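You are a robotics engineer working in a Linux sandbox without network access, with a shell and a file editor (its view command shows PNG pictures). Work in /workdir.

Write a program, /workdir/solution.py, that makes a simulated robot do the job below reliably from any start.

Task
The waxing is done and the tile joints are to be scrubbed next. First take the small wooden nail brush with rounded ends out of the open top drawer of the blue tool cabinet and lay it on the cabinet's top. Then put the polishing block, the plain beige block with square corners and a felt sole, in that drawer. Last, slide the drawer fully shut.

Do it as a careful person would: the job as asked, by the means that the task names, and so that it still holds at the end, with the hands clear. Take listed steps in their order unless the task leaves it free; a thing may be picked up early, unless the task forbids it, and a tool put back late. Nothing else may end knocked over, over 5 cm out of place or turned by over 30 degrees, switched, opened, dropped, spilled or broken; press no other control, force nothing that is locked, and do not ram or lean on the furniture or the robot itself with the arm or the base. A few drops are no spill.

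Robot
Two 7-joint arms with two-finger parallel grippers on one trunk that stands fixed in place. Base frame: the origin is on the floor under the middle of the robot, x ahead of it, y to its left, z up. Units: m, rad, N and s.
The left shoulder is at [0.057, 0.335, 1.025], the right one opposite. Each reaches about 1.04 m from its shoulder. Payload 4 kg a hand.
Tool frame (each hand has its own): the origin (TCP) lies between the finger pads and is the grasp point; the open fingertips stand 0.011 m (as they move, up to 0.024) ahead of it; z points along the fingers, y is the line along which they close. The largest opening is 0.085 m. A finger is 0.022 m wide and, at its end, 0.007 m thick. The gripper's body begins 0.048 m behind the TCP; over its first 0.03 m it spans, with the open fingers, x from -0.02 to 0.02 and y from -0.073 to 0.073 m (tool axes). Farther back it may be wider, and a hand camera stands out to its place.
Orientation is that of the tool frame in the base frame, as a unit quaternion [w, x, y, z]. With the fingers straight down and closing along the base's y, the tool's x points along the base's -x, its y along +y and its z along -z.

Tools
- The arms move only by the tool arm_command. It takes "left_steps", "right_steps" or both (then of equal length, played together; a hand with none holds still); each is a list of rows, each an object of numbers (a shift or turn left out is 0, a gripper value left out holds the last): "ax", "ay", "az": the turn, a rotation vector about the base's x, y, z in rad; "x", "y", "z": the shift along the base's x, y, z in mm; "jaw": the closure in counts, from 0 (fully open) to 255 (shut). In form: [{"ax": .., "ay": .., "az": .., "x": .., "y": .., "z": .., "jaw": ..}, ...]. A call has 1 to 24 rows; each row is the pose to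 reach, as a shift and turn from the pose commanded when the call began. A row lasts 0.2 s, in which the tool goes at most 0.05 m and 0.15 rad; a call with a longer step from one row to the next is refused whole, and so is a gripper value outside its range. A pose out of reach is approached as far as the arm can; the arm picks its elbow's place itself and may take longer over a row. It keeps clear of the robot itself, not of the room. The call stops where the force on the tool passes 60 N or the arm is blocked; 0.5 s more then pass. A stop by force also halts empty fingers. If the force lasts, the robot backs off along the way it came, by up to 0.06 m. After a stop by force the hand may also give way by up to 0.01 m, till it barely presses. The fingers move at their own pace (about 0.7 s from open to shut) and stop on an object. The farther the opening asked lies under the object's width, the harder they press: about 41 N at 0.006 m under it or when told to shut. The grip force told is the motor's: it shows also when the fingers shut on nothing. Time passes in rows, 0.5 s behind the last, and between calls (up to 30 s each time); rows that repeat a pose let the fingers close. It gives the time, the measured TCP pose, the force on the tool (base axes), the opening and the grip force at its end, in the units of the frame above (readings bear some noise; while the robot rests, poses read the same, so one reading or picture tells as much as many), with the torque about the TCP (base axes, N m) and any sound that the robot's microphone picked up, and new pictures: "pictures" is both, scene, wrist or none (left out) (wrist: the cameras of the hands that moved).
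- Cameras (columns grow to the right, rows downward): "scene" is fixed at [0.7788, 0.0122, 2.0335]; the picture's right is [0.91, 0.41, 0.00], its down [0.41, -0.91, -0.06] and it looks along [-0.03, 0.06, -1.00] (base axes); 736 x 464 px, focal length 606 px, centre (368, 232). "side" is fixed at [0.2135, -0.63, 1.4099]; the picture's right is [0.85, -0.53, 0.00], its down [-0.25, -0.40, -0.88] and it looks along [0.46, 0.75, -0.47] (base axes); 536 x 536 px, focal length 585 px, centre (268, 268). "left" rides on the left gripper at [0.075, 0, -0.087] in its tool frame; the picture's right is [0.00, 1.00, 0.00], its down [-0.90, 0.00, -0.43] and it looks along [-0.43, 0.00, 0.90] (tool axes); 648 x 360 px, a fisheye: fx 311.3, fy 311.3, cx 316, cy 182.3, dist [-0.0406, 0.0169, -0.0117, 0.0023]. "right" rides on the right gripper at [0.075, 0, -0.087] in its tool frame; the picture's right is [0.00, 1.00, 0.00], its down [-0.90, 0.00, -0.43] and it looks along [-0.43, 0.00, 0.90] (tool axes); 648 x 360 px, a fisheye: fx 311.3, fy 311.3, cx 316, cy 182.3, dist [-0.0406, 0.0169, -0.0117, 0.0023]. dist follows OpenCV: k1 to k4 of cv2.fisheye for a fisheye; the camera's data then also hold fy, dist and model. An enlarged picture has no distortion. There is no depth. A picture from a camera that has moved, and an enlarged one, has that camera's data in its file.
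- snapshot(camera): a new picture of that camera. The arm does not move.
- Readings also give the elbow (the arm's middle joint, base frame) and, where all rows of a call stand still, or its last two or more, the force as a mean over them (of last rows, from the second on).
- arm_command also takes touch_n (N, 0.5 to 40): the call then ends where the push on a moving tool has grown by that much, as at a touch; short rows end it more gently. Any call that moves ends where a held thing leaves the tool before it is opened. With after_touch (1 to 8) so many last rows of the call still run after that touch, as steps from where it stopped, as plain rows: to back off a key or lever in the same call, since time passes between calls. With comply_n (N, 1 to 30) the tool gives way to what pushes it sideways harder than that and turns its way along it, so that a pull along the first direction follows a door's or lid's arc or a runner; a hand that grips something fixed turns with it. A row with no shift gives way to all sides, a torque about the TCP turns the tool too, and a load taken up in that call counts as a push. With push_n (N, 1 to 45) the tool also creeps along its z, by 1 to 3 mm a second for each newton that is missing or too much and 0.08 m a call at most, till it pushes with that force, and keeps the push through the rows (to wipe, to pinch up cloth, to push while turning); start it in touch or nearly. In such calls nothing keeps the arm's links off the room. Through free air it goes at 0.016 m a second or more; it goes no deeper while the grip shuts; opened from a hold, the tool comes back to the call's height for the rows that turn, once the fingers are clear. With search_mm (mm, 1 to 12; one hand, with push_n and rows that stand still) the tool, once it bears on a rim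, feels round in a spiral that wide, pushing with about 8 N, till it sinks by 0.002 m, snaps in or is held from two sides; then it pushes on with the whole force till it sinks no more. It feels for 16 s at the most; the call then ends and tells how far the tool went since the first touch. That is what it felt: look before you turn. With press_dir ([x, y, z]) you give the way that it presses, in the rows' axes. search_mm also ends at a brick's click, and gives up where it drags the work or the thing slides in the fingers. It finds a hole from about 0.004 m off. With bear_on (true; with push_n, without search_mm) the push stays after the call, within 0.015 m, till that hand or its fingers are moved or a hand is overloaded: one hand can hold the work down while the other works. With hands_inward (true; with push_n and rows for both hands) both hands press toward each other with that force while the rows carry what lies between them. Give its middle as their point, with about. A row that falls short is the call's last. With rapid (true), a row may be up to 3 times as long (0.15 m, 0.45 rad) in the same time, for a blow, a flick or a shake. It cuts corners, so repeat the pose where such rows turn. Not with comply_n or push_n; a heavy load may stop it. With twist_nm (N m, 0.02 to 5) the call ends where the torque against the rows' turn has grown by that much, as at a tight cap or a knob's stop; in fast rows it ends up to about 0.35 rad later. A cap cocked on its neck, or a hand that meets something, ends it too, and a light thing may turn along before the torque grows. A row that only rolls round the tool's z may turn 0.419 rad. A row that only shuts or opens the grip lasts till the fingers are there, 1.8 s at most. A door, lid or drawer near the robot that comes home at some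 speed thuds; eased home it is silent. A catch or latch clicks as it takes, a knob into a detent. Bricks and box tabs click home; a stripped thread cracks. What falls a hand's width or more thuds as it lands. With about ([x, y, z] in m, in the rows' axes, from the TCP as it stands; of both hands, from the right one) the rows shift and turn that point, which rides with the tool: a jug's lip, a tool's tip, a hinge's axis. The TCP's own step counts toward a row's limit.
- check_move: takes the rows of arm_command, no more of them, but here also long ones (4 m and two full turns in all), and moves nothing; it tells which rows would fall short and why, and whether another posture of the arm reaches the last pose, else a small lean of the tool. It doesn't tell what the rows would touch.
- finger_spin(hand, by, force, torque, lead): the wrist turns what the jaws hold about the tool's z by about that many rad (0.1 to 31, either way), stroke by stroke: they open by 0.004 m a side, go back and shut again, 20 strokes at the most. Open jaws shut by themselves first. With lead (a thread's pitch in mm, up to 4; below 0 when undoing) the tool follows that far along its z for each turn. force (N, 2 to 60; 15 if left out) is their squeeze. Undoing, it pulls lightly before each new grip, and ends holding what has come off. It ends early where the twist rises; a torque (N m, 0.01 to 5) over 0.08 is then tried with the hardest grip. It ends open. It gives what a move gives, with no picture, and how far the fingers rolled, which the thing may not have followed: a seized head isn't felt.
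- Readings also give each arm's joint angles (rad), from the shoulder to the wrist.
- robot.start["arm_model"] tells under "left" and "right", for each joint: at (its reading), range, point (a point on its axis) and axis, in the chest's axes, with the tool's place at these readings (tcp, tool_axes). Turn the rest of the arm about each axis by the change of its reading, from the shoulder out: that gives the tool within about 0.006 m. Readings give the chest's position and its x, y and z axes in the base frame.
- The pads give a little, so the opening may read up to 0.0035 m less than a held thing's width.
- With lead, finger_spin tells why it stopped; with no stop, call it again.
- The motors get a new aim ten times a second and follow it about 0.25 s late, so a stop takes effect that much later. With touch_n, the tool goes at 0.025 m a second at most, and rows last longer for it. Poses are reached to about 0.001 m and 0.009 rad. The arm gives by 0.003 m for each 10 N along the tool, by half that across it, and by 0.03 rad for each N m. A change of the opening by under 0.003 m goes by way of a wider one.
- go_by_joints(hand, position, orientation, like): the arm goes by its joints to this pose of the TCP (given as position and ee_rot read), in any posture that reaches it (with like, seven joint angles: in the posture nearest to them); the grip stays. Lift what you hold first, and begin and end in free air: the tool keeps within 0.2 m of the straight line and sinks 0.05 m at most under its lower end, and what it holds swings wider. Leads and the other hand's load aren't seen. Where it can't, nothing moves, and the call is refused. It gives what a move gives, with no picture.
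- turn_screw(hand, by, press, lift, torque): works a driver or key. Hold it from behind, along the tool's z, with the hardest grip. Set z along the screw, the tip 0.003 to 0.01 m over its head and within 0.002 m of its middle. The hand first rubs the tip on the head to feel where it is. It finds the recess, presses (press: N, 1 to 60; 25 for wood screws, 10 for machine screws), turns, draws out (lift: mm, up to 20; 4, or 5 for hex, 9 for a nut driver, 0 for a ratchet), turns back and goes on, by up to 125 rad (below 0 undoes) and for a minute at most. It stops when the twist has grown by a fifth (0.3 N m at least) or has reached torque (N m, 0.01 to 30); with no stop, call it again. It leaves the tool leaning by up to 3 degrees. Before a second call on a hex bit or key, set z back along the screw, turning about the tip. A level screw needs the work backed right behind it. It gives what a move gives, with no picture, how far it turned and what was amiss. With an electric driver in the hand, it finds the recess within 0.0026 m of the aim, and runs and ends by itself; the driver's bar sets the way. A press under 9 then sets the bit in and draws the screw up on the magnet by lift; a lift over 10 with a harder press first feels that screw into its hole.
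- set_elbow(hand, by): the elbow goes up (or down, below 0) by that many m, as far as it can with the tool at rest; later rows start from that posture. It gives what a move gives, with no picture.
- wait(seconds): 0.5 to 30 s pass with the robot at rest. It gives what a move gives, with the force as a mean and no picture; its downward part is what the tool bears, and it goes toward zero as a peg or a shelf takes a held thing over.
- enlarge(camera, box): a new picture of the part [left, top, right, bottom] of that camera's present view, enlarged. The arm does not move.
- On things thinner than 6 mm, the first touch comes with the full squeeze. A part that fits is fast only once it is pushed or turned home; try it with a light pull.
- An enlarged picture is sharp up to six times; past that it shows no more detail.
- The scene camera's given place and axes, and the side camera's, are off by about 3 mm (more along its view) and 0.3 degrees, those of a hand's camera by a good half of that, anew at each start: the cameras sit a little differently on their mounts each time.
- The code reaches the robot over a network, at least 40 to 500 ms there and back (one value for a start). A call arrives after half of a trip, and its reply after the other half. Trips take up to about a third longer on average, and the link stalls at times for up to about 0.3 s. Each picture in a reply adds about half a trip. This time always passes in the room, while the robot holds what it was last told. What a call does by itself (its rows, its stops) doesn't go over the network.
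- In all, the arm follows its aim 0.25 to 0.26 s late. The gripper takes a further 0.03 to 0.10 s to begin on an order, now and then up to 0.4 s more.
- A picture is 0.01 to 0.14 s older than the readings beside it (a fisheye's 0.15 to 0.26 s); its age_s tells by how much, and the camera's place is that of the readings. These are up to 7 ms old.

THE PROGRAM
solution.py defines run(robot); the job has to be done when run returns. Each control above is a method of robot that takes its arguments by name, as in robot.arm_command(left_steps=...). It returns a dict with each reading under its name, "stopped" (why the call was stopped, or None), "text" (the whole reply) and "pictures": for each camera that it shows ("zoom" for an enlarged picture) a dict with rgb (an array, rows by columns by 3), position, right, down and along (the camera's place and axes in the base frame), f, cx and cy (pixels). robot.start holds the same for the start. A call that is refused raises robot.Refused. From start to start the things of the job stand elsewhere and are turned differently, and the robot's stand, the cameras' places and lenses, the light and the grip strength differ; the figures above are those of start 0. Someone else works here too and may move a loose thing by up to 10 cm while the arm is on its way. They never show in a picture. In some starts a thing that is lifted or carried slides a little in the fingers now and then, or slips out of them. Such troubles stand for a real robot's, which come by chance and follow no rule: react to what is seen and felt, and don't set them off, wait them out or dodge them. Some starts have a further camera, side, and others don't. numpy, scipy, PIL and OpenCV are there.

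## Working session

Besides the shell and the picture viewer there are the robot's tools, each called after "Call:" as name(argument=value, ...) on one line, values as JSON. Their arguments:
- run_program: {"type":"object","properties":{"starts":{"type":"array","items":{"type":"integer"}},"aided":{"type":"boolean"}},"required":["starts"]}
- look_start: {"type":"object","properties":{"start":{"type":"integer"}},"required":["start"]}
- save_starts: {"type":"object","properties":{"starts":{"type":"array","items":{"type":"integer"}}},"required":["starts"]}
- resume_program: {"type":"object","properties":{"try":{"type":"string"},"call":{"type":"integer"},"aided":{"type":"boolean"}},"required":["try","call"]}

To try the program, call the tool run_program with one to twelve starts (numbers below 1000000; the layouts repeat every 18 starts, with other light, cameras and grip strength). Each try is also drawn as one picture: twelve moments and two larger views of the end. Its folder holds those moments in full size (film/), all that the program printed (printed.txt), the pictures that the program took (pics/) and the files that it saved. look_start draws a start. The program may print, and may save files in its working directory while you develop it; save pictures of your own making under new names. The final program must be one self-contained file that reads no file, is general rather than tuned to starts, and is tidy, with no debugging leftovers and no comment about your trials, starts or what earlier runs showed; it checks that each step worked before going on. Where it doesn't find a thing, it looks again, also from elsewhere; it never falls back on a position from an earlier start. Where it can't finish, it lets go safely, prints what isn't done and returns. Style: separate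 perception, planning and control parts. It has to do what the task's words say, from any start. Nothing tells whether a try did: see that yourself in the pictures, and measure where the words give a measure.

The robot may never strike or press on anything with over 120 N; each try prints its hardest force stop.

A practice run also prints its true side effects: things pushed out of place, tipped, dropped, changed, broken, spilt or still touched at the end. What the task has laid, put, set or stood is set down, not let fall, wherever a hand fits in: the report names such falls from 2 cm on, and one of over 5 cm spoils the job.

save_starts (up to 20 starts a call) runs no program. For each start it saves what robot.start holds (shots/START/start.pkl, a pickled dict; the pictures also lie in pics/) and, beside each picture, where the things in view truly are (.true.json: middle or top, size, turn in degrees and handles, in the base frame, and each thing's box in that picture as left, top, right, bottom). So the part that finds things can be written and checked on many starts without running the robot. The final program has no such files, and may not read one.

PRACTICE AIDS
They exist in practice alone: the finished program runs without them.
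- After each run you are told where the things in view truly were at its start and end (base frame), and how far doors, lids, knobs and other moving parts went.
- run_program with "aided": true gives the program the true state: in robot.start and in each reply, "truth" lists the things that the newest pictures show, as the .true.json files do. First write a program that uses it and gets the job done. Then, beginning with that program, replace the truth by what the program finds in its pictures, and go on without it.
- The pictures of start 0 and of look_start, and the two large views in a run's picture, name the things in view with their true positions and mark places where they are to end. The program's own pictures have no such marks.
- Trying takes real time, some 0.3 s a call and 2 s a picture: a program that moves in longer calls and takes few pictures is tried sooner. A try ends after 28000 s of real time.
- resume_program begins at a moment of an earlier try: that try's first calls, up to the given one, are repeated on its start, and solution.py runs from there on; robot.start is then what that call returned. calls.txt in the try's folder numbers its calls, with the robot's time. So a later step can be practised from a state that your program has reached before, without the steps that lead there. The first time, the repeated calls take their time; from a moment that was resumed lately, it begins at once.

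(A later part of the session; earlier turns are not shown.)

```bash
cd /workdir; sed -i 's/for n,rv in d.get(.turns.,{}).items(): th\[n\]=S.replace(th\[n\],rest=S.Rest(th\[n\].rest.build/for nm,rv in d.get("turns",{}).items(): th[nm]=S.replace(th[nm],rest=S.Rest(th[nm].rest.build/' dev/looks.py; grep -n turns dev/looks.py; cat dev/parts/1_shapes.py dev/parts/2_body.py
```

```text
20:    for nm,rv in d.get("turns",{}).items(): th[nm]=S.replace(th[nm],rest=S.Rest(th[nm].rest.build,S.Rotation.from_rotvec(rv)))
"""Take the nail brush out of the tool cabinet's top drawer and lay it on the cabinet,
put the polishing block into that drawer, and slide the drawer shut.

The parts, in order: shapes, the robot's body, perception, planning, control, the job.
Units are m, rad and N; places are in the base frame unless they are called u and v.
"""
import itertools
from dataclasses import dataclass, field, replace

import cv2
import numpy as np
from scipy.spatial.transform import Rotation

# ======================================================================================
# Shapes
# ======================================================================================

# The cabinet in its own frame: the origin is in the middle of its top, u points the way
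# the drawer shuts, v to the left. The drawer's u values hold when it is shut.
MAT_Z, RIM_Z = 0.960, 0.972
MAT_U, MAT_V = 0.221, 0.331
BODY_U, BODY_V = 0.230, 0.340
LINTEL_Z = 0.935
FLOOR_Z, WALL_Z, PANEL_Z = 0.852, 0.917, 0.933
INSIDE_U, INSIDE_V = -0.211, 0.300
PANEL_U, PANEL_V = (-0.230, -0.214), 0.316
PULL_U, PULL_V, PULL_Z = -0.264, 0.290, (0.910, 0.931)
FULLY_OUT = 0.375


def unit(angle):
    """The level unit vector, or vectors, at an angle about z."""
    return np.stack([np.cos(angle), np.sin(angle), np.zeros_like(angle)], -1)


def wrap(angle, period=2 * np.pi):
    return (angle + period / 2) % period - period / 2


def turned(points, angle):
    """Points (..., 3) turned about z."""
    c, s = np.cos(angle), np.sin(angle)
    x, y, z = np.moveaxis(np.asarray(points, float), -1, 0)
    return np.stack(np.broadcast_arrays(c * x - s * y, s * x + c * y, z), -1)


def lattice(*ranges):
    """All combinations of the given values, one in a row."""
    return np.stack(np.meshgrid(*ranges, indexing="ij"), -1).reshape(-1, len(ranges))


def outline_distance(x, y, half, radius):
    """Signed distance from a rectangle with rounded corners."""
    dx, dy = np.abs(x) - half[0] + radius, np.abs(y) - half[1] + radius
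    return np.hypot(np.maximum(dx, 0), np.maximum(dy, 0)) + np.minimum(np.maximum(dx, dy), 0) - radius


@dataclass(frozen=True)
class Box:
    """An upright box with rounded upright edges; margin is extra room to be left round it."""
    name: str
    x: float
    y: float
    yaw: float
    half: tuple
    z: tuple
    radius: float = 0.0
    margin: float = 0.0

    def local(self, points):
        c, s = np.cos(self.yaw).item(), np.sin(self.yaw).item()
        dx, dy = points[..., 0] - float(self.x), points[..., 1] - float(self.y)
        return c * dx + s * dy, c * dy - s * dx, points[..., 2]

    def level_distance(self, points):
        return outline_distance(*self.local(points)[:2], self.half, self.radius)

    def distance(self, points):
        side = self.level_distance(points)
        up = np.maximum(self.z[0] - points[..., 2], points[..., 2] - self.z[1])
        return np.hypot(np.maximum(side, 0), np.maximum(up, 0)) + np.minimum(np.maximum(side, up), 0)

    def hides(self, points, eye):
        """Whether the box stands between each point and the eye."""
        enter, leave = 0.0, 1.0
        spans = ((-self.half[0], self.half[0]), (-self.half[1], self.half[1]), self.z)
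        for a, b, (low, high) in zip(self.local(points), self.local(eye), spans):
            step = np.where(np.abs(b - a) < 1e-9, 1e-9, b - a)
            first, second = (low - a) / step, (high - a) / step
            enter = np.maximum(enter, np.minimum(first, second))
            leave = np.minimum(leave, np.maximum(first, second))
        return enter < leave


@dataclass(frozen=True)
class Cabinet:
    """Where the cabinet stands and how far its top drawer is out."""
    x: float
    y: float
    yaw: float
    out: float

    def to_base(self, uvz):
        return turned(uvz, self.yaw) + [self.x, self.y, 0]

    def to_local(self, points):
        return turned(np.asarray(points, float) - [self.x, self.y, 0], -self.yaw)

    def box(self, name, u, v, z, margin=0.0):
        x, y, _ = self.to_base([np.mean(u), np.mean(v), 0])
        return Box(name, x, y, self.yaw, (float(np.ptp(u)) / 2, float(np.ptp(v)) / 2), z, 0.0, margin)

    def body(self):
        across, along, rim = (-BODY_V, BODY_V), (-BODY_U, BODY_U), (LINTEL_Z, RIM_Z)
        return [self.box("mat", (-MAT_U, MAT_U), (-MAT_V, MAT_V), (LINTEL_Z, MAT_Z)),
                self.box("rim", (-BODY_U, -MAT_U), across, rim),
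                self.box("rim", (MAT_U, BODY_U), across, rim),
                self.box("rim", along, (-BODY_V, -MAT_V), (0.0, RIM_Z)),
                self.box("rim", along, (MAT_V, BODY_V), (0.0, RIM_Z))]

    def drawer(self):
        front, sides = INSIDE_U - self.out, (INSIDE_U - self.out, -BODY_U + 0.1)
        return [self.box("floor", (front, MAT_U), (-PANEL_V, PANEL_V), (0.8, FLOOR_Z)),
                self.box("wall", sides, (-PANEL_V, -INSIDE_V), (0.8, WALL_Z)),
                self.box("wall", sides, (INSIDE_V, PANEL_V), (0.8, WALL_Z)),
                self.box("panel", (PANEL_U[0] - self.out, front), (-PANEL_V, PANEL_V), (0.8, PANEL_Z)),
                self.box("pull", (PULL_U - self.out, PANEL_U[0] - self.out), (-PULL_V, PULL_V), PULL_Z)]

    def neighbours(self):
        """The rack, the wall and the work table, which the cabinet stands between."""
        return [self.box("rack", (-0.235, 0.24), (-1.5, -0.435), (0.0, 2.0), 0.015),
                self.box("room wall", (0.25, 1.0), (-2.0, 2.0), (0.0, 3.0), 0.015),
                self.box("table", (-1.9, -0.53), (0.33, 1.1), (0.0, 0.93), 0.01),
                self.box("table things", (-1.9, -0.62), (0.48, 1.1), (0.0, 1.12), 0.01)]


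@dataclass(frozen=True)
class Build:
    """A rounded wooden body on a sole of bristles or felt, and the colour cues that these two show."""
    name: str
    size: tuple
    sole_height: float
    sole_inset: float
    radius: float
    bevel: float
    cues: tuple

    def parts(self):
        """The corners of the body and of the sole when the thing stands upright."""
        half, low, high = np.array(self.size[:2]) / 2, self.sole_height, self.size[2]
        body = []
        for z, inset in ((low, self.bevel), (low + self.bevel, 0), (high - self.bevel, 0), (high, self.bevel)):
            for angle in np.radians([0, 30, 60, 90]):
                x, y = half - self.radius + (self.radius - inset) * unit(angle)[:2]
                body += [(a * x, b * y, z) for a in (-1, 1) for b in (-1, 1)]
        return np.array(body), lattice((-1, 1), (-1, 1), (0, 1)) * [*(half - self.sole_inset), low]


def skin(corners):
    """Points spread over the box round some corners, and for each its share of the area as a normal vector."""
    middle, half = (corners.max(0) + corners.min(0)) / 2, np.ptp(corners, axis=0) / 2
    shares = np.linspace(-0.75, 0.75, 4)
    faces = [np.roll(lattice((-1, 1), shares, shares), axis, 1) for axis in range(3)]
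    return middle + np.vstack(faces) * half, np.trunc(np.vstack(faces)) * half.prod() / half / 4


class Rest:
    """One way in which the brush or the block can lie: turned from upright, with its footprint's middle as origin."""

    def __init__(self, build, turn=Rotation.identity()):
        self.build, self.name, self.turn = build, build.name, turn
        self.up = turn.apply([0, 0, 1])
        self.upright = self.up[2] > 0.9
        self.size = tuple((np.abs(turn.as_matrix().round()) @ build.size).tolist())
        self.radius = build.radius if abs(self.up[2]) > 0.9 else build.bevel
        parts = build.parts()
        corners = turn.apply(np.vstack(parts))
        origin = [*(corners.min(0) + corners.max(0))[:2] / 2, corners[:, 2].min()]
        self.body, self.sole = (turn.apply(part) - origin for part in parts)
        self.skins = [(turn.apply(points[outer]) - origin, turn.apply(areas[outer]))
                      for (points, areas), side in zip(map(skin, parts), (1, -1))
                      for outer in [side * areas[:, 2] >= 0]]

    @property
    def tips_needed(self):
        """How many quarter turns end over end it needs: the brush may lie any way, the block belongs on its sole."""
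        return 0 if self.upright or self.name == BRUSH else 1 if self.size[2] == self.build.size[0] else 2

    def rotated(self, axis, degrees):
        return Rest(self.build, Rotation.from_euler(axis, degrees, degrees=True) * self.turn)


def rests(build, *turns):
    return [Rest(build), *(Rest(build).rotated(*turn) for turn in turns)]


BRUSH, BLOCK = "nail brush", "polishing block"
RESTS = {BRUSH: rests(Build(BRUSH, (0.095, 0.036, 0.034), 0.015, 0.004, 0.012, 0.005, ("brown", "bristles")),
                      ("x", 90), ("x", 77), ("x", 180)),
         BLOCK: rests(Build(BLOCK, (0.080, 0.050, 0.032), 0.008, 0.0, 0.003, 0.003, ("beige", "felt")),
                      ("x", 90), ("x", 180), ("y", 90))}


@dataclass(frozen=True)
class Thing:
    """The brush or the block where it lies; z is the height of what it lies on.

    quality tells from 0 to 1 how well it fits the pictures, extent how much of them it accounts for.
    """
    rest: Rest
    x: float
    y: float
    z: float
    yaw: float
    quality: float = 1.0
    extent: float = 0.0

    @property
    def name(self):
        return self.rest.name

    @property
    def foot(self):
        return np.array([self.x, self.y, self.z])

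    @property
    def tipped(self):
        return self.rest.tips_needed > 0

    def box(self):
        length, width, height = self.rest.size
        return Box(self.name, self.x, self.y, self.yaw, (length / 2, width / 2),
                   (self.z, self.z + height), self.rest.radius)


@dataclass(frozen=True)
class Clutter:
    """Something else that stands on the top.

    It shows by a cue over a footprint at some heights, and takes the room of its parts, each
    (offset along it, half size, heights, corner radius). One with hulls is then set on their
    outline, from so many tries round a rough place that may be off by the blur.
    """
    name: str
    cue: str
    levels: tuple
    seen_half: tuple
    seen_radius: float
    parts: tuple
    margin: float = 0.0
    hulls: tuple = ()
    edge_cue: str = ""
    tries: int = 1
    blur: float = 0.0

    def boxes(self, place):
        x, y, yaw = place
        return [Box(self.name, x + offset * np.cos(yaw), y + offset * np.sin(yaw), yaw, half,
                    (MAT_Z + low, MAT_Z + high), radius, self.margin) for offset, half, (low, high), radius in self.parts]


def oval(half_x, half_y, z):
    return unit(np.linspace(0, 2 * np.pi, 24, endpoint=False)) * [half_x, half_y, 0] + [0, 0, z]


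CLUTTER = {item.name: item for item in (
    Clutter("tin", "yellow", (0.027,), (0.052, 0.052), 0.052, ((0, (0.056, 0.056), (0, 0.030), 0.056),)),
    Clutter("hand brush", "red", (0.062,), (0.140, 0.016), 0.004,
            ((0.062, (0.081, 0.019), (0, 0.066), 0.004), (-0.068, (0.075, 0.013), (0.045, 0.079), 0.008)), 0.002,
            (lattice((-0.018, 0.140), (-0.017, 0.017), (0.043, 0.058)),
             np.vstack([lattice([-0.137], (-0.009, 0.009), (0.064, 0.074)), lattice([0], (-0.009, 0.009), (0.05, 0.064))])),
            "red", 2, 0.008),
    Clutter("card", "white", (0.0,), (0.063, 0.038), 0.004, ((0, (0.064, 0.039), (0, 0.001), 0.004),)),
    Clutter("ink pad", "blue", (0.012,), (0.047, 0.029), 0.004, ((0, (0.056, 0.110), (0, 0.017), 0.004),)),
    Clutter("bottle", "bottle", (0.01, 0.04, 0.07, 0.10, 0.13), (0.033, 0.033), 0.033,
            ((0, (0.058, 0.034), (0, 0.2), 0.034), (0, (0.07, 0.03), (0.16, 0.275), 0.03)), 0.008,
            (np.vstack([oval(0.056, 0.031, 0.004), oval(0.056, 0.031, 0.11), oval(0.014, 0.014, 0.205)]),),
            "light", 8, 0.04),
    Clutter("stamp", "wood", (0.02, 0.03), (0.030, 0.015), 0.004, ((0, (0.034, 0.020), (0, 0.080), 0.004),), 0.002))}


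@dataclass
class Scene:
    """What is known of the cabinet, and by name of the things and the clutter on it and in it."""
    cabinet: Cabinet
    clutter: dict = field(default_factory=dict)
    things: dict = field(default_factory=dict)

    def loose(self, without=None):
        return ([box for name, place in self.clutter.items() for box in CLUTTER[name].boxes(place)]
                + [thing.box() for thing in self.things.values() if thing.name != without])

    def boxes(self, without=None):
        return self.cabinet.body() + self.cabinet.drawer() + self.cabinet.neighbours() + self.loose(without)

    def blinds(self, thing):
        """What may stand between a camera and a thing."""
        if thing.z < LINTEL_Z:
            return self.cabinet.body() + self.cabinet.drawer()[1:]
        return [box for box in self.loose(thing.name) if box.z[1] > MAT_Z + 0.02]

    def with_drawer(self, out):
        """The scene after the drawer has been slid to be this far out, with what lies in it."""
        dx, dy, _ = (self.cabinet.out - out) * unit(self.cabinet.yaw)
        things = {name: replace(thing, x=thing.x + dx, y=thing.y + dy) if thing.z < LINTEL_Z else thing
                  for name, thing in self.things.items()}
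        return Scene(replace(self.cabinet, out=out), dict(self.clutter), things)


# ======================================================================================
# The robot's body
# ======================================================================================

HANDS = ("left", "right")
OPEN = 0.085
WRIST_TO_TCP = 0.3095
ARM_REACH = 0.727
CAMERA_AT = np.array([0.075, 0.0, -0.087])
TRUNK = [Box("stand", 0.0, 0.0, 0.0, (0.15, 0.43), (0.0, 0.90)),
         Box("mast", -0.02, 0.0, 0.0, (0.04, 0.04), (0.0, 2.0), 0.04, 0.01)]


def tool_axes(poses):
    """Rotation matrices of poses (x, y, z, yaw, tilt, roll).

    Without tilt and roll the fingers point down and the hand camera is on the side that
    yaw points to. Tilt swings the fingers toward that side, roll leans them to its left.
    """
    poses = np.asarray(poses, float)
    angles = poses[..., [3, 5, 4]].reshape(-1, 3) * [1, 1, -1]
    axes = Rotation.from_euler("ZXY", angles).as_matrix() * [1, -1, -1]
    return axes.reshape(poses.shape[:-1] + (3, 3))


def pose_of(position, axes):
    yaw, roll, tilt = Rotation.from_matrix(axes * [1, -1, -1]).as_euler("ZXY")
    return np.array([*position, yaw, -tilt, roll])


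def fingertip(opening):
    """How far the fingertips stand ahead of the TCP."""
    return np.sqrt(0.057 ** 2 - (np.asarray(opening) / 2 - 0.0052) ** 2) - 0.0322


def hand_balls(opening):
    """Balls (x, y, z, radius) in the tool frame that fill the fingers, the hand and its fittings."""
    half, tip = opening / 2, float(fingertip(opening))
    swing = 0.8 * (1 - opening / OPEN) - 0.12
    knuckle = np.array([0.0306 + 0.0317 * np.cos(swing), -0.0836 + 0.0317 * np.sin(swing)])
    outer, inner = np.array([half + 0.0257, tip - 0.051]), np.array([half + 0.009, tip - 0.043])
    balls = []
    for side, face in itertools.product((-1, 1), repeat=2):
        balls += [(0.0075 * face, side * (half + 0.0035), tip - 0.0035, 0.0037),
                  (0.006 * face, side * (half + 0.005), tip - 0.013, 0.005),
                  (0.005 * face, side * (half + 0.0068), tip - 0.026, 0.0068),
                  (0.0125 * face, side * inner[0], inner[1], 0.0075)]
        for y, z in np.linspace(outer, knuckle, 4):
            balls.append((0.0105 * face, side * y, z, 0.009))
    for side in (-1, 1):
        balls += [(0, side * 0.018, -0.068, 0.021), (0, side * 0.035, -0.082, 0.018)]
        balls += [(-0.047, side * 0.009, z, 0.014) for z in (-0.089, -0.109)]
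    balls += [(0, 0, z, 0.041) for z in (-0.112, -0.14, -0.17)]
    balls += [(0.08, 0, -0.09, 0.025), (0.05, 0, -0.11, 0.012)]
    balls += [(x, y, -0.152, 0.018) for x in (0.052, 0.078) for y in (-0.032, 0, 0.032)]
    return np.array(balls)


def placed(balls, position, axes):
    """The centres of balls that ride on the tool, for tool frames (..., 3) and (..., 3, 3)."""
    return position[..., None, :] + balls[..., :3] @ np.swapaxes(axes, -1, -2)


class Arm:
    """The kinematics of one arm, for many postures at once."""

    # Balls along the links: from joint, to joint, how many, radius.
    LINKS = ((1, 3, 8, 0.056), (3, 5, 8, 0.050), (5, 6, 4, 0.045))

    def __init__(self, model, chest, chest_axes):
        to_base = np.array(chest_axes, float)
        self.at = np.array(model["at"])
        self.limits = np.array(model["range"])
        self.points = np.array(model["point"]) @ to_base + chest
        self.axes = np.array(model["axis"]) @ to_base
        self.axes /= np.linalg.norm(self.axes, axis=1, keepdims=True)
        self.tcp = np.array(model["tcp"]) @ to_base + chest
        self.tool = (np.array(model["tool_axes"]) @ to_base).T
        self.cross = np.cross(np.eye(3), self.axes[:, None, :])
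        self.shoulder = self.points[1]
        self.radii = np.concatenate([[radius] * count for _, _, count, radius in self.LINKS])
        self.signs = np.sign(self.forward(np.zeros((1, 7)))[3][0, :, 2])

    def forward(self, joints):
        """TCP, tool axes, and each joint's point and axis, for postures (n, 7)."""
        turn, shift = np.tile(np.eye(3), (len(joints), 1, 1)), np.zeros((len(joints), 3))
        points, axes = [], []
        for k, angle in enumerate((joints - self.at).T):
            points.append(turn @ self.points[k] + shift)
            axes.append(turn @ self.axes[k])
            sin, cos = np.sin(angle)[:, None, None], np.cos(angle)[:, None, None]
            turn = turn @ (np.eye(3) + sin * self.cross[k] + (1 - cos) * (self.cross[k] @ self.cross[k]))
            shift = points[-1] - turn @ self.points[k]
        return turn @ self.tcp + shift, turn @ self.tool, np.stack(points, 1), np.stack(axes, 1)

    def link_balls(self, points):
        """The centres of the balls along the links, from the joints' points."""
        parts = [np.linspace(points[..., a, :], points[..., b, :], count, axis=-2) for a, b, count, _ in self.LINKS]
        return np.concatenate(parts, -2)

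    def balls(self, joints, opening):
        """Balls (x, y, z, radius) that fill the whole arm in one posture."""
        tcp, axes, points, _ = self.forward(np.array([joints], float))
        hand = hand_balls(opening)
        centres = np.vstack([self.link_balls(points)[0], placed(hand, tcp[0], axes[0])])
        return np.column_stack([centres, np.concatenate([self.radii, hand[:, 3]])])

    def hull(self, joints):
        """A few large balls that hold the whole arm in one posture."""
        tcp, axes, points, _ = self.forward(np.array([joints], float))
        hand = np.array([(0, 0, -0.035, 0.08), (0.02, 0, -0.125, 0.095)])
        links = np.column_stack([self.link_balls(points)[0], self.radii])[1::2]
        return np.vstack([links, np.column_stack([placed(hand, tcp[0], axes[0]), hand[:, 3]])])

    def follow(self, joints, position, axes, steps):
        """Bring the tool to its aim by the least joint motion, as the arm does. Gives joints and miss."""
        for step in range(steps + 1):
            tcp, now, points, hinges = self.forward(joints)
            turn = Rotation.from_matrix(axes @ np.swapaxes(now, 1, 2)).as_rotvec()
            error = np.hstack([position - tcp, 0.3 * turn])
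            if step == steps:
                return joints, np.linalg.norm(error, axis=1)
            jacobian = np.concatenate([np.cross(hinges, tcp[:, None] - points), 0.3 * hinges], 2)
            normal = np.swapaxes(jacobian, 1, 2) @ jacobian + 2e-5 * np.eye(6)
            change = (jacobian @ np.linalg.solve(normal, error[..., None]))[..., 0]
            joints = joints + change / np.maximum(1, np.abs(change).max(1, keepdims=True) / 0.5)

    def solve(self, position, axes, swivel):
        """Postures that reach tool frames with the elbow swung out of the upright by swivel."""
        upper, fore = np.linalg.norm(self.points[[3, 5]] - self.points[[1, 3]], axis=1)
        span = position - WRIST_TO_TCP * axes[:, :, 2] - self.shoulder
        length = np.linalg.norm(span, axis=1, keepdims=True)
        ahead = span / length
        along = np.minimum((upper ** 2 - fore ** 2 + length ** 2) / (2 * length), upper - 1e-3)
        left = np.cross([0, 0, 1], ahead)
        left /= np.linalg.norm(left, axis=1, keepdims=True) + 1e-9
        outward = np.cos(swivel)[:, None] * np.cross(ahead, left) + np.sin(swivel)[:, None] * left
        elbow = along * ahead + np.sqrt(upper ** 2 - along ** 2) * outward
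        joints = np.zeros((len(position), 7))
        frame = Rotation.identity(len(position))
        for k, link in enumerate((elbow, span - elbow, axes[:, :, 2])):
            x, y, z = frame.inv().apply(link).T
            heading, bend = np.arctan2(y, x), np.arctan2(np.hypot(x, y), z)
            if k != 1:
                back = (np.abs(heading) > 2.3) & (bend < 0.9)
                heading, bend = np.where(back, wrap(heading + np.pi), heading), np.where(back, -bend, bend)
            joints[:, 2 * k], joints[:, 2 * k + 1] = self.signs[2 * k] * heading, bend
            frame = frame * Rotation.from_euler("ZY", np.column_stack([heading, bend]))
        x, y, _ = frame.inv().apply(-axes[:, :, 0]).T
        joints[:, 6] = self.signs[6] * np.arctan2(y, x)
        return self.follow(joints, position, axes, 4)

    def slack(self, joints):
        """How far postures are from the nearest joint limit or from the stretched arm."""
        room = np.minimum(joints - self.limits[:, 0], self.limits[:, 1] - joints)
        return np.minimum(room.min(-1), joints[..., 3] - 0.2)

    def bearing(self, points):
        """The direction, about z, in which points lie from the shoulder."""
        return np.arctan2(points[..., 1] - self.shoulder[1], points[..., 0] - self.shoulder[0])

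    def stretch(self, poses):
        """The distance from the shoulder to where the wrist has to be."""
        wrist = poses[..., :3] - WRIST_TO_TCP * tool_axes(poses)[..., 2]
        return np.linalg.norm(wrist - self.shoulder, axis=-1)
```

```bash
cd /workdir; cat dev/parts/3_perception.py
```

```text
# ======================================================================================
# Perception
# ======================================================================================

SURE, PLAIN = 0.55, 0.8
CELL = 0.003
GRID_U, GRID_V = np.arange(-0.60, 0.24, CELL), np.arange(-0.345, 0.347, CELL)
MAT_SPOTS = lattice(np.linspace(-0.2, 0.2, 30), np.linspace(-0.28, 0.28, 40), [MAT_Z])


def ramp(values, low, high):
    return np.clip((values - low) / (high - low), 0, 1)


class View:
    """A picture with its camera, the pixels that the robot covers, and colour cues from 0 to 1."""

    def __init__(self, picture, robot_balls=()):
        self.eye = np.array(picture["position"], float)
        self.axes = np.array([picture["right"], picture["down"], picture["along"]], float)
        self.focal = np.array([picture["f"], picture.get("fy", picture["f"])], float)
        self.centre = np.array([picture["cx"], picture["cy"]], float) - 0.5
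        self.fisheye = picture.get("model") == "fisheye"
        self.dist = np.array(picture.get("dist", ()), float).ravel()
        self.rgb = cv2.GaussianBlur(np.asarray(picture["rgb"], np.float32), (0, 0), 0.7)
        self.clear = self._uncovered(np.reshape(robot_balls, (-1, 4)))
        self.cues, self.tint = {}, np.ones(3)
        self.balance()

    def project(self, points):
        """Pixels of points; what lies behind the camera lands far outside the picture."""
        local = (points - self.eye) @ self.axes.T
        depth = np.maximum(local[..., 2:], 1e-4)
        flat = local[..., :2] / depth
        if self.fisheye:
            radius = np.linalg.norm(flat, axis=-1, keepdims=True) + 1e-12
            angle = np.arctan(radius)
            flat = flat / radius * angle * np.polyval([*self.dist[::-1], 1], angle ** 2)
        elif self.dist.any():
            k1, k2, _, _, k3 = np.pad(self.dist, (0, 5))[:5]
            flat = flat * np.polyval([k3, k2, k1, 1], np.minimum((flat ** 2).sum(-1, keepdims=True), 1.5))
        return np.where(local[..., 2:] > 1e-4, np.clip(flat * self.focal + self.centre, -1e4, 1e4), -1e4)

    def _uncovered(self, balls):
        clear = np.ones(self.rgb.shape[:2], np.uint8)
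        if self.fisheye:
            rows, columns = np.indices(clear.shape)
            clear[np.hypot(columns - self.centre[0], rows - self.centre[1]) > 0.99 * self.focal[0]] = 0
        ring = unit(np.linspace(0, 2 * np.pi, 16, endpoint=False))[:, :2]
        for *middle, radius in balls:
            sight = middle - self.eye
            distance = np.linalg.norm(sight)
            if distance < 1.5 * radius or sight @ self.axes[2] < max(radius, 0.35 * distance):
                continue
            across = np.linalg.svd(sight[None])[2][1:]
            outline = self.project(middle + (1.15 * radius + 0.002 + 0.012 * distance) * ring @ across)
            cv2.fillConvexPoly(clear, cv2.convexHull(outline.astype(np.int32)), 0)
        return clear.astype(np.float32)

    @staticmethod
    def sample(image, pixels):
        pixels = pixels.astype(np.float32)
        return cv2.remap(image, pixels[..., 0], pixels[..., 1], cv2.INTER_LINEAR)

    def sees(self, points, blinds=()):
        """Which of the points (n, m, 3) are in view, past the robot and the given boxes."""
        seen = self.sample(self.clear, self.project(points)) > 0.99
        for box in blinds:
            seen &= ~box.hides(points, self.eye)
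        return seen

    def colours(self, points):
        return np.maximum(self.sample(self.rgb, self.project(points)), 5)

    def tint_beside(self, other, scene):
        """This camera's tint, from that of another view and the spots of the mat that both show, and their number."""
        spots = scene.cabinet.to_base(MAT_SPOTS)[None]
        shared = self.sees(spots, scene.loose()) & other.sees(spots, scene.loose())
        if shared.sum() < 40:
            return 0, other.tint
        ratios = (self.colours(spots) / other.colours(spots))[shared]
        return shared.sum(), other.tint * np.median(ratios / ratios[:, 1:2], 0)

    def balance(self, cabinet=None, tint=None):
        """Work out the cues, measured against the dark mats if the cabinet is known, which also tell the tint."""
        grey = np.full(3, max(5, 0.5 * np.median(self.rgb)))
        if cabinet is not None:
            floor = lattice(np.linspace(INSIDE_U - cabinet.out + 0.03, -0.2, 10), MAT_SPOTS[:40, 1], [FLOOR_Z])
            spots = cabinet.to_base(np.vstack([MAT_SPOTS, floor]))[None]
            colours = self.colours(spots)[self.sees(spots)]
            if len(colours) > 20:
                ranked = colours[np.argsort(colours.sum(1))]
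                grey = ranked[len(ranked) // 5:3 * len(ranked) // 5].mean(0)
        self.tint = grey / grey[1] if tint is None else tint
        red, green, blue = np.moveaxis((self.rgb / (grey[1] * self.tint) + 0.2).astype(np.float32), -1, 0)
        light, reddish, yellowish = np.log(green / 1.2), np.log(red / green), np.log(green / blue)
        glaring = self.rgb[..., 0] > 245
        warm = yellowish + np.where(glaring, np.maximum(reddish, 0.7 * yellowish), reddish)
        lit = ramp(light, 0.25, 0.6)
        orange = ramp(reddish, 0.3, 0.45) * ramp(yellowish, 0.3, 0.5)
        tinted = ramp(warm, 0.11, 0.21) * ramp(light, -0.3, 0.15)
        brown = tinted * ramp(warm, 0.18, 0.33)
        rough = cv2.GaussianBlur(np.abs(light - cv2.GaussianBlur(light, (0, 0), 2)), (0, 0), 1.5)
        self.cues = {
            "brown": brown,
            "beige": tinted * ramp(-warm, -0.6, -0.45),
            "felt": ramp(light, 0.3, 0.7) * ramp(-np.abs(warm), -0.21, -0.11),
            "bristles": np.maximum(ramp(rough, 0.02, 0.07), 0.8 * brown),
            "pale edge": np.clip(0.8 * light + np.clip(warm, 0, 0.3), -0.1, 1.2),
            "blue": ramp(-warm, 0.15, 0.45),
            "blue edge": np.clip((blue - red) / 1.2, -0.2, 1),
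            "dark": ramp(-light, -0.75, -0.45) * ramp(-np.abs(warm), -0.35, -0.2),
            "wood": lit * ramp(warm, 0.12, 0.24) * ramp(-reddish, -0.5, -0.38),
            "wood edge": np.clip((red - blue) / 1.2 + 0.25 * (green - 1.2), -0.2, 1.6) / 1.2,
            "yellow": ramp(light, 0.6, 0.9) * ramp(yellowish - reddish, 0.18, 0.3),
            "red": ramp(reddish - yellowish, 0.3, 0.5) * ramp(reddish, 0.3, 0.5),
            "white": ramp(light, 0.7, 1.0) * ramp(-np.abs(warm), -0.25, -0.15),
            "bottle": np.maximum(ramp(light, 0.5, 0.8) * ramp(-np.abs(warm), -0.3, -0.2), orange),
            "bright": np.clip(0.25 * (red - 1.2), 0, 1.2),
            "light": light}

    def shift(self, believed, height, actual):
        """Move the camera so that a cabinet that it sees at one place, too high by height, lies at the other."""
        self.eye = actual.to_base(believed.to_local(self.eye)) - [0, 0, height]
        self.axes = turned(self.axes, actual.yaw - believed.yaw)


# ---- fitting outlines to edges ---------------------------------------------------------

def find_edges(view, cue, pixels, normals, reach):
    """For each pixel, how far along its normal the cue falls off, and by how much."""
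    steps = np.arange(-np.ceil(reach.max()) - 3, np.ceil(reach.max()) + 3.1, 0.5)
    line = pixels[:, None] + steps[:, None] * normals[:, None]
    profile, clear = view.sample(view.cues[cue], line), view.sample(view.clear, line) > 0.99
    drop = (profile[:, :-6] - profile[:, 6:]) * (clear[:, :-6] & clear[:, 6:])
    steps = steps[3:-3]
    nearness = np.exp(-0.7 * (steps / reach[:, None]) ** 2) * (np.abs(steps) <= reach[:, None])
    best = np.argmax(drop * nearness, 1)
    strength = drop[np.arange(len(best)), best]
    peak = np.maximum(drop - 0.5 * strength[:, None], 0) * (np.abs(steps - steps[best, None]) <= 2.5)
    return (peak * steps).sum(1) / (peak.sum(1) + 1e-9), strength


def fit_outline(outline, values, spread, views, cue, reaches, blinds=()):
    """Adjust a model's values till its outline lies on the cue's edges in all views.

    outline(values, view) gives points (n, 2, 3) in the model's frame, each on an edge and
    a little farther along it with the cue on the right, and a function that places them
    for any values. spread is how far each value is trusted. Gives the values, the share of
    the visible outline that lies on an edge, and the share of the outline that is visible.
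    """
    first, values, spread = np.array(values, float), np.array(values, float), np.array(spread, float)
    matched = visible = 0.0
    for reach in reaches:
        rows, misses, weights, hits, shares = [], [], [], [], [0.0]
        for view in views:
            pairs, place = outline(values, view)
            seen = view.sees(place(values, pairs), blinds).all(1)
            shares.append(seen.mean())
            if seen.sum() < 4:
                continue
            pairs = pairs[seen]
            points = place(values, pairs)
            pixels = view.project(points)
            along = pixels[:, 1] - pixels[:, 0]
            normals = along[:, ::-1] * [1, -1] / (np.linalg.norm(along, axis=1, keepdims=True) + 1e-9)
            grain = np.linalg.norm(points[:, 0] - view.eye, axis=1) / view.focal[0]
            offsets, strength = find_edges(view, cue, pixels[:, 0], normals, np.maximum(reach / grain, 1.5))
            moved = [view.project(place(values + step, pairs[:, 0])) - pixels[:, 0] for step in np.diag(0.01 * spread)]
            rows.append(100 * np.einsum("kni,ni->nk", moved, normals) * grain[:, None])
            misses.append(offsets * grain)
            weights.append(ramp(strength, 0.08, 0.35))
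            hits.append((strength > 0.12) & (np.abs(offsets * grain) < 0.0015 + 0.7 * grain))
        if not rows:
            return values, 0.0, 0.0
        rows, misses, weights = np.vstack(rows), np.concatenate(misses), np.concatenate(weights)
        matched, visible, step = np.concatenate(hits).mean(), max(shares), np.zeros(len(values))
        for _ in range(4):
            trust = weights / (1 + ((misses - rows @ step) / (0.35 * reach)) ** 2) / 0.004 ** 2
            step = np.linalg.solve((rows.T * trust) @ rows + np.eye(len(values)),
                                   (rows.T * trust) @ misses + (first - values) / spread)
        values = values + step * spread
    return values, matched, visible


def edge_pairs(start, end, spacing):
    """Points along a straight edge, each with a second one a little farther along it."""
    start, end = np.array(start, float), np.array(end, float)
    count = max(1, round(np.linalg.norm(end - start) / spacing))
    shares = (np.arange(count)[:, None] + [0.5, 0.6]) / count
    return start + shares[..., None] * (end - start)


def by_place(values, points):
    return turned(points, values[2]) + [values[0], values[1], values[3]]


# ---- the cabinet -----------------------------------------------------------------------

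def guess_cabinets(view):
    """The rough place of a dark rectangle of the cabinet's size with a blue rim, facing either way."""
    cell = 0.008
    xs, ys = np.arange(-0.6, 1.7, cell), np.arange(-1.5, 1.5, cell)
    ground = lattice(xs, ys, [MAT_Z + 0.006]).reshape(len(xs), len(ys), 3)
    u, v = np.meshgrid(*[np.arange(-54, 55) * cell] * 2, indexing="ij")
    view.balance()
    pixels, seen = view.project(ground), view.sees(ground)
    blue = cv2.dilate(view.sample(view.cues["blue"], pixels) * seen, np.ones((2, 2)))
    dark = (2 * view.sample(view.cues["dark"], pixels) - 1) * seen
    found = []
    for yaw in np.radians(np.arange(0, 180, 2.5)):
        gap = outline_distance(u * np.cos(yaw) + v * np.sin(yaw), v * np.cos(yaw) - u * np.sin(yaw),
                               (BODY_U - 0.005, BODY_V - 0.005), 0.0)
        rim, band, inside = (mask.astype(np.float32) / mask.sum() for mask in (
            np.abs(gap) < 0.007, np.abs(gap + 0.03) < 0.012, gap < -0.02))
        score = cv2.filter2D(blue, -1, rim - band) + 0.4 * cv2.filter2D(dark, -1, inside)
        i, j = np.unravel_index(score.argmax(), score.shape)
        found.append((score[i, j], xs[i], ys[j], yaw))
    _, x, y, yaw = max(found)
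    return [Cabinet(x, y, wrap(yaw + flip), 0.0) for flip in (0, np.pi)]


def fit_cabinet(cabinet, views, height_spread=0.005):
    """The cabinet set on the edge between its rim and its mat.

    Also gives how much too high it seems, how well it fits and how much of the edge is seen.
    """
    def outline(values, view):
        eye = Cabinet(*values[:3], 0.0).to_local(view.eye)
        corners = np.array([(-MAT_U, -MAT_V), (MAT_U, -MAT_V), (MAT_U, MAT_V), (-MAT_U, MAT_V)])
        pairs = []
        for start, end in zip(corners, np.roll(corners, -1, 0)):
            middle = (start + end) / 2
            z = MAT_Z if eye[:2] @ middle < middle @ middle else RIM_Z
            pairs.append(edge_pairs([*start, z], [*end, z], 0.008)[2:-2])
        return np.vstack(pairs), by_place

    values, matched, visible = fit_outline(outline, [cabinet.x, cabinet.y, cabinet.yaw, 0.0],
                                           [0.02, 0.02, 0.05, height_spread], views, "blue edge",
                                           (0.02, 0.012, 0.006, 0.004, 0.003))
    return Cabinet(*values[:3], cabinet.out), values[3], matched, visible


def measure_drawer(cabinet, views, least=0.0):
    """How far the drawer is out, by its bright pull beside its blue panel, and how plain that is."""
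    outs = np.arange(least - 0.01, FULLY_OUT + 0.01, 0.001)
    scores, counts = np.zeros(len(outs)), np.zeros(len(outs))

    def strip(view, u):
        points = lattice(u - outs, np.linspace(-0.27, 0.27, 40), [PULL_Z[1]]).reshape(len(outs), -1, 3)
        points = cabinet.to_base(points)
        pixels = view.project(points)
        return (view.sample(view.cues["blue"], pixels), view.sample(view.cues["bright"], pixels),
                view.sees(points, cabinet.body()))

    for view, depth in itertools.product(views, (0.002, 0.005, 0.008)):
        blue, panel, seen = strip(view, PANEL_U[0] + depth)
        _, pull, also = strip(view, PANEL_U[0] - 2 * depth)
        scores += ((0.3 + 0.7 * blue) * ramp(pull - panel, 0.05, 0.4) * (seen & also)).sum(1)
        counts += (seen & also).sum(1)
    scores /= np.maximum(counts, 40)
    edge = edge_pairs([PANEL_U[0], 0.27, PULL_Z[1]], [PANEL_U[0], -0.27, PULL_Z[1]], 0.01)

    def outline(_, __):
        return edge, lambda values, points: cabinet.to_base(points - [values[0], 0, 0])

    values, _, _ = fit_outline(outline, [outs[scores.argmax()]], [0.01], views, "bright", (0.008, 0.004),
                               cabinet.body())
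    return max(0.0, values[0]), scores.max()


def drawer_darkness(cabinet, views):
    """The share of the open drawer's floor that looks dark."""
    plan = plan_view(cabinet, views, "dark", FLOOR_Z, cabinet.body() + cabinet.drawer()[1:])
    floor = plan[region(cabinet, FLOOR_Z, 0.01) & (plan != 0)]
    return (floor > 0).mean() if len(floor) > 100 else 0.0


def locate_cabinet(views, others=()):
    """The cabinet with its open drawer, or None. Other views only help with the drawer."""
    best, best_score = None, 0.2
    for view in views:
        for guess in guess_cabinets(view):
            for each in (*views, *others):
                each.balance(guess)
            cabinet, _, matched, visible = fit_cabinet(guess, [view])
            out, plain = measure_drawer(cabinet, [*views, *others], least=0.1)
            cabinet = replace(cabinet, out=out)
            score = matched * min(1, visible / 0.4) * min(1, plain / 0.3) * drawer_darkness(cabinet, [*views, *others])
            if score > best_score:
                best, best_score = cabinet, score
    return best


# ---- things on the top and in the drawer -----------------------------------------------

def plan_view(cabinet, views, cue, z, blinds=()):
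    """A cue on the cabinet's grid at one height: 1 where it shows, -1 where not, 0 where unseen."""
    points = cabinet.to_base(lattice(GRID_U, GRID_V, [z]).reshape(len(GRID_U), -1, 3))
    total, count = np.zeros(points.shape[:2], np.float32), np.zeros(points.shape[:2], np.float32)
    for view in views:
        seen = view.sees(points, blinds)
        total += (2 * view.sample(view.cues[cue], view.project(points)) - 1) * seen
        count += seen
    return total / np.maximum(count, 1)


def region(cabinet, z, inset):
    """The grid cells over the mat, or over the drawer's floor, according to the height."""
    u, v = GRID_U[:, None], GRID_V[None]
    if z > LINTEL_Z:
        return (np.abs(u) < MAT_U - inset) & (np.abs(v) < MAT_V - inset)
    return (u > INSIDE_U - cabinet.out + inset) & (u < -0.1) & (np.abs(v) < INSIDE_V - inset)


def match_footprint(cabinet, plan, allowed, half, radius, count=1, fringe=0.5):
    """The best places (score, x, y, yaw) for a footprint that is filled by a cue and has none round it."""
    cells = int((np.hypot(*half) + 0.012) / CELL) + 1
    u, v = np.meshgrid(*[np.arange(-cells, cells + 1) * CELL] * 2, indexing="ij")
    yaws = np.arange(0, np.pi, 0.004 / max(half)) if radius < max(half) else np.zeros(1)
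    best, best_yaw = np.full(plan.shape, -9.0, np.float32), np.zeros(plan.shape)
    for yaw in yaws:
        gap = outline_distance(u * np.cos(yaw) + v * np.sin(yaw), v * np.cos(yaw) - u * np.sin(yaw), half, radius)
        inside, ring = gap < 0, (gap > 0.001) & (gap < 0.011)
        kernel = (inside / inside.sum() - fringe * ring / ring.sum()) / (1 + fringe)
        score = cv2.filter2D(plan, -1, kernel.astype(np.float32), borderType=cv2.BORDER_CONSTANT)
        best_yaw[score > best] = yaw
        best = np.maximum(best, score)
    best[~allowed] = -9
    found = []
    for _ in range(count):
        i, j = np.unravel_index(best.argmax(), best.shape)
        x, y, _ = cabinet.to_base([GRID_U[i], GRID_V[j], 0])
        found.append((best[i, j], x, y, cabinet.yaw + best_yaw[i, j]))
        best[np.hypot(GRID_U[:, None] - GRID_U[i], GRID_V[None] - GRID_V[j]) < 0.03] = -9
    return found


def silhouette(corners, place):
    """The outline function, for fit_outline, of the hull of some corners."""
    def outline(values, view):
        pixels = view.project(place(values, corners)).astype(np.float32)
        hull = corners[cv2.convexHull(pixels, returnPoints=False).ravel()]
        hull = np.vstack([hull, hull[:1]])
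        run = np.concatenate([[0], np.cumsum(np.linalg.norm(np.diff(hull, axis=0), axis=1))])
        at = (np.arange(90)[:, None] + [0.3, 0.6]) / 90 * run[-1]
        return np.stack([np.interp(at, run, hull[:, k]) for k in range(3)], -1), place
    return outline


def colour_match(thing, view, blinds):
    """The area of the thing that a view sees, and how much of that has the colour that it should have."""
    area = agreeing = 0.0
    sight = (view.eye - thing.foot) / np.linalg.norm(view.eye - thing.foot)
    for (points, normals), cue in zip(thing.rest.skins, thing.rest.build.cues):
        points = (thing.foot + turned(points, thing.yaw))[None]
        weights = np.maximum(turned(normals, thing.yaw) @ sight, 0) * view.sees(points, blinds)[0]
        weights *= np.where(normals[:, 2] > 0.5 * np.linalg.norm(normals, axis=1), 1.0, 0.4)
        area += weights.sum()
        agreeing += weights @ view.sample(view.cues[cue], view.project(points))[0]
    return area, agreeing


def fit_in_view(thing, view, blinds, reaches):
    """The thing set on its outline in one view, or on that of its top face, as its sides may be in shade.

    Also gives the share of the outline that is visible, which the quality doesn't allow for yet.
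    """
    rest, fits, cue = thing.rest, [], "pale edge" if thing.tipped else "wood edge"
    corners = np.vstack([rest.body, rest.sole]) if thing.tipped else rest.body
    for hull in (corners, corners[corners[:, 2] > corners[:, 2].max() - 0.007]):
        values, matched, visible = fit_outline(silhouette(hull, by_place), [thing.x, thing.y, thing.yaw, thing.z],
                                               [0.02, 0.02, 0.4, 0.0003], [view], cue, reaches, blinds)
        fit = replace(thing, x=values[0], y=values[1], yaw=values[2])
        area, agreeing = colour_match(fit, view, blinds)
        share = agreeing / (area + 1e-12)
        fits.append((matched * (0.5 + share), replace(fit, quality=matched * ramp(share, 0.3, 0.85),
                                                      extent=max(0.0, 2 * agreeing - area)), visible))
        if matched * share > 0.88 or visible == 0:
            break
    return max(fits, key=lambda each: each[0])[1:]


def fit_thing(thing, views, blinds, reaches=(0.012, 0.009, 0.006, 0.004, 0.003, 0.002)):
    """The thing fitted in each view by itself, as cameras disagree a little, and then the mean of those fits."""
    corners = (thing.foot + turned(thing.rest.body, thing.yaw))[None]
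    worths = []
    for view in views:
        sight = view.eye - thing.foot
        blur = 0.002 + 0.012 * (sight @ sight) / max(sight[2], 0.01) * (1 if view.fisheye else 0.15)
        worths.append((view.sees(corners, blinds).mean() ** 2 + 1e-6) / blur ** 2)
    fits, shares = [], []
    for k in np.argsort(worths)[::-1]:
        fit, visible = fit_in_view(fits[0] if fits else thing, views[k], blinds, reaches[1:] if fits else reaches)
        if fits and (np.linalg.norm(fit.foot - fits[0].foot) > 0.016 or abs(fit.yaw - fits[0].yaw) > 0.2):
            fit = replace(fits[0], quality=0.0, extent=0.0)
        fits.append(fit)
        shares.append((visible ** 2 + 1e-6, worths[k] * (fit.quality ** 2 + 1e-6), visible))
    trust, weights, visible = np.transpose(shares)
    x, y, yaw = np.average([(fit.x, fit.y, fit.yaw) for fit in fits], 0, weights)
    quality = np.average([fit.quality for fit in fits], 0, trust) * min(1, visible.sum() / 0.55)
    return replace(thing, x=x, y=y, yaw=yaw, quality=quality, extent=sum(fit.extent for fit in fits))


def search_thing(rest, scene, views):
    """Fits of a thing that lies in the given way, anywhere in the drawer or on the top."""
    cabinet = scene.cabinet
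    part, cue = (rest.sole, "felt") if rest.name == BLOCK and rest.up[2] < -0.9 else (rest.body, "wood")
    low, high = part.min(0), part.max(0)
    for z in (FLOOR_Z, MAT_Z):
        blinds = scene.blinds(Thing(rest, 0, 0, z, 0))
        plan = plan_view(cabinet, views, cue, z + high[2], blinds if z < LINTEL_Z else ())
        allowed = region(cabinet, z, 0.006) & ~covered(scene, z, 0.0 if cue == "felt" else 0.02)
        for score, x, y, yaw in match_footprint(cabinet, plan, allowed, (high - low)[:2] / 2, rest.radius, 3):
            for side in (yaw, yaw + np.pi)[:(score > 0.2) * (1 if abs(rest.up[2]) > 0.9 else 2)]:
                foot = [x, y, z] - turned((low + high) / 2 * [1, 1, 0], side)
                yield fit_thing(Thing(rest, *foot, side), views, blinds)


def covered(scene, z, height):
    """The grid cells at the level z on which clutter of more than that height stands."""
    cells = scene.cabinet.to_base(lattice(GRID_U, GRID_V, [z]).reshape(len(GRID_U), -1, 3))
    boxes = [box for box in replace(scene, things={}).loose() if box.z[0] == z and box.z[1] > z + height]
    return np.any([box.level_distance(cells) < 0.004 for box in boxes] + [np.zeros(cells.shape[:2], bool)], 0)


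def find_things(names, scene, views):
    """The best fits, by name, of those of the named things that are in view. No two claim the same place.

    A thing is looked for where it was, which needs less proof, then upright anywhere, then lying in any way.
    """
    found, fits = {}, []
    for thing in (scene.things[name] for name in names if name in scene.things):
        fit = fit_thing(thing, views, scene.blinds(thing))
        fits.append((1.15, 0.15 * (np.linalg.norm(fit.foot - thing.foot) < 0.006), fit))
    for upright, enough in ((None, 0.95), (True, 0.85), (False, SURE)):
        fits += [(1.1 if upright else 1.0, 0.0, fit) for name in names if name not in found
                 for rest in RESTS[name] if rest.upright == upright for fit in search_thing(rest, scene, views)]
        for _, credit, fit in sorted(fits, key=lambda each: -each[0] * each[2].quality * each[2].extent):
            if (fit.quality + credit > enough and fit.name not in found
                    and all(other.box().distance(fit.foot + [0, 0, 0.01]) > 0.006 for other in found.values())):
                found[fit.name] = fit
    return found


def rough_place(item, cabinet, plan, allowed):
    """The score and the place (x, y, yaw) where the item's cue is best matched."""
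    (score, *place), = match_footprint(cabinet, plan, allowed, item.seen_half, item.seen_radius)
    return score, place


def fit_clutter(item, place, views):
    """The item set on its outline, from several rough places and turns. Gives the fit and the place."""
    outlines = [silhouette(corners, by_place) for corners in item.hulls]

    def outline(values, view):
        return np.vstack([each(values, view)[0] for each in outlines]), by_place

    fits, count = [], item.tries
    for turn, (dx, dy, _) in zip(np.arange(count) * 2 * np.pi / count, item.blur / 2 * unit(np.arange(count) * 2.4)):
        values, matched, _ = fit_outline(outline, [place[0] + dx, place[1] + dy, place[2] + turn, MAT_Z],
                                         [item.blur, item.blur, 15 * item.blur, 0.0003], views, item.edge_cue,
                                         np.geomspace(item.blur, 0.003, 6))
        fits.append((matched, tuple(values[:3])))
    return max(fits)


def find_clutter(cabinet, views, known, things):
    """The places (x, y, yaw) of the other things on the top, by name. What is hidden stays where it was seen."""
    found, taken = {}, [thing.box() for thing in things if thing.z > LINTEL_Z]
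    cells = cabinet.to_base(lattice(GRID_U, GRID_V, [MAT_Z]).reshape(len(GRID_U), -1, 3))
    for item in CLUTTER.values():
        plan = np.mean([plan_view(cabinet, views, item.cue, MAT_Z + level) for level in item.levels], 0)
        allowed = region(cabinet, MAT_Z, 0.8 * item.seen_half[1])
        for box in taken:
            allowed &= box.level_distance(cells) > 0.01
        score, place = rough_place(item, cabinet, plan, allowed)
        before = known.get(item.name)
        if before is not None:
            there = plan[Box("", *before, item.seen_half, (0, 0), item.seen_radius).level_distance(cells) < 0]
            stays = np.hypot(place[0] - before[0], place[1] - before[1]) < max(0.012, item.blur)
            if stays or score < 0.45 or there.mean() > (-0.15 if (there == 0).mean() > 0.15 else 0.55):
                score, found[item.name] = 0.0, before
        if score > 0.25:
            place = fit_clutter(item, place, views)[1] if item.hulls else tuple(place)
            if (np.abs(cabinet.to_local([*place[:2], 0])[:2]) < [MAT_U - 0.01, MAT_V - 0.01]).all():
                found[item.name] = place
        if item.name in found and item.name != "ink pad":
            taken += item.boxes(found[item.name])
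    return found
```

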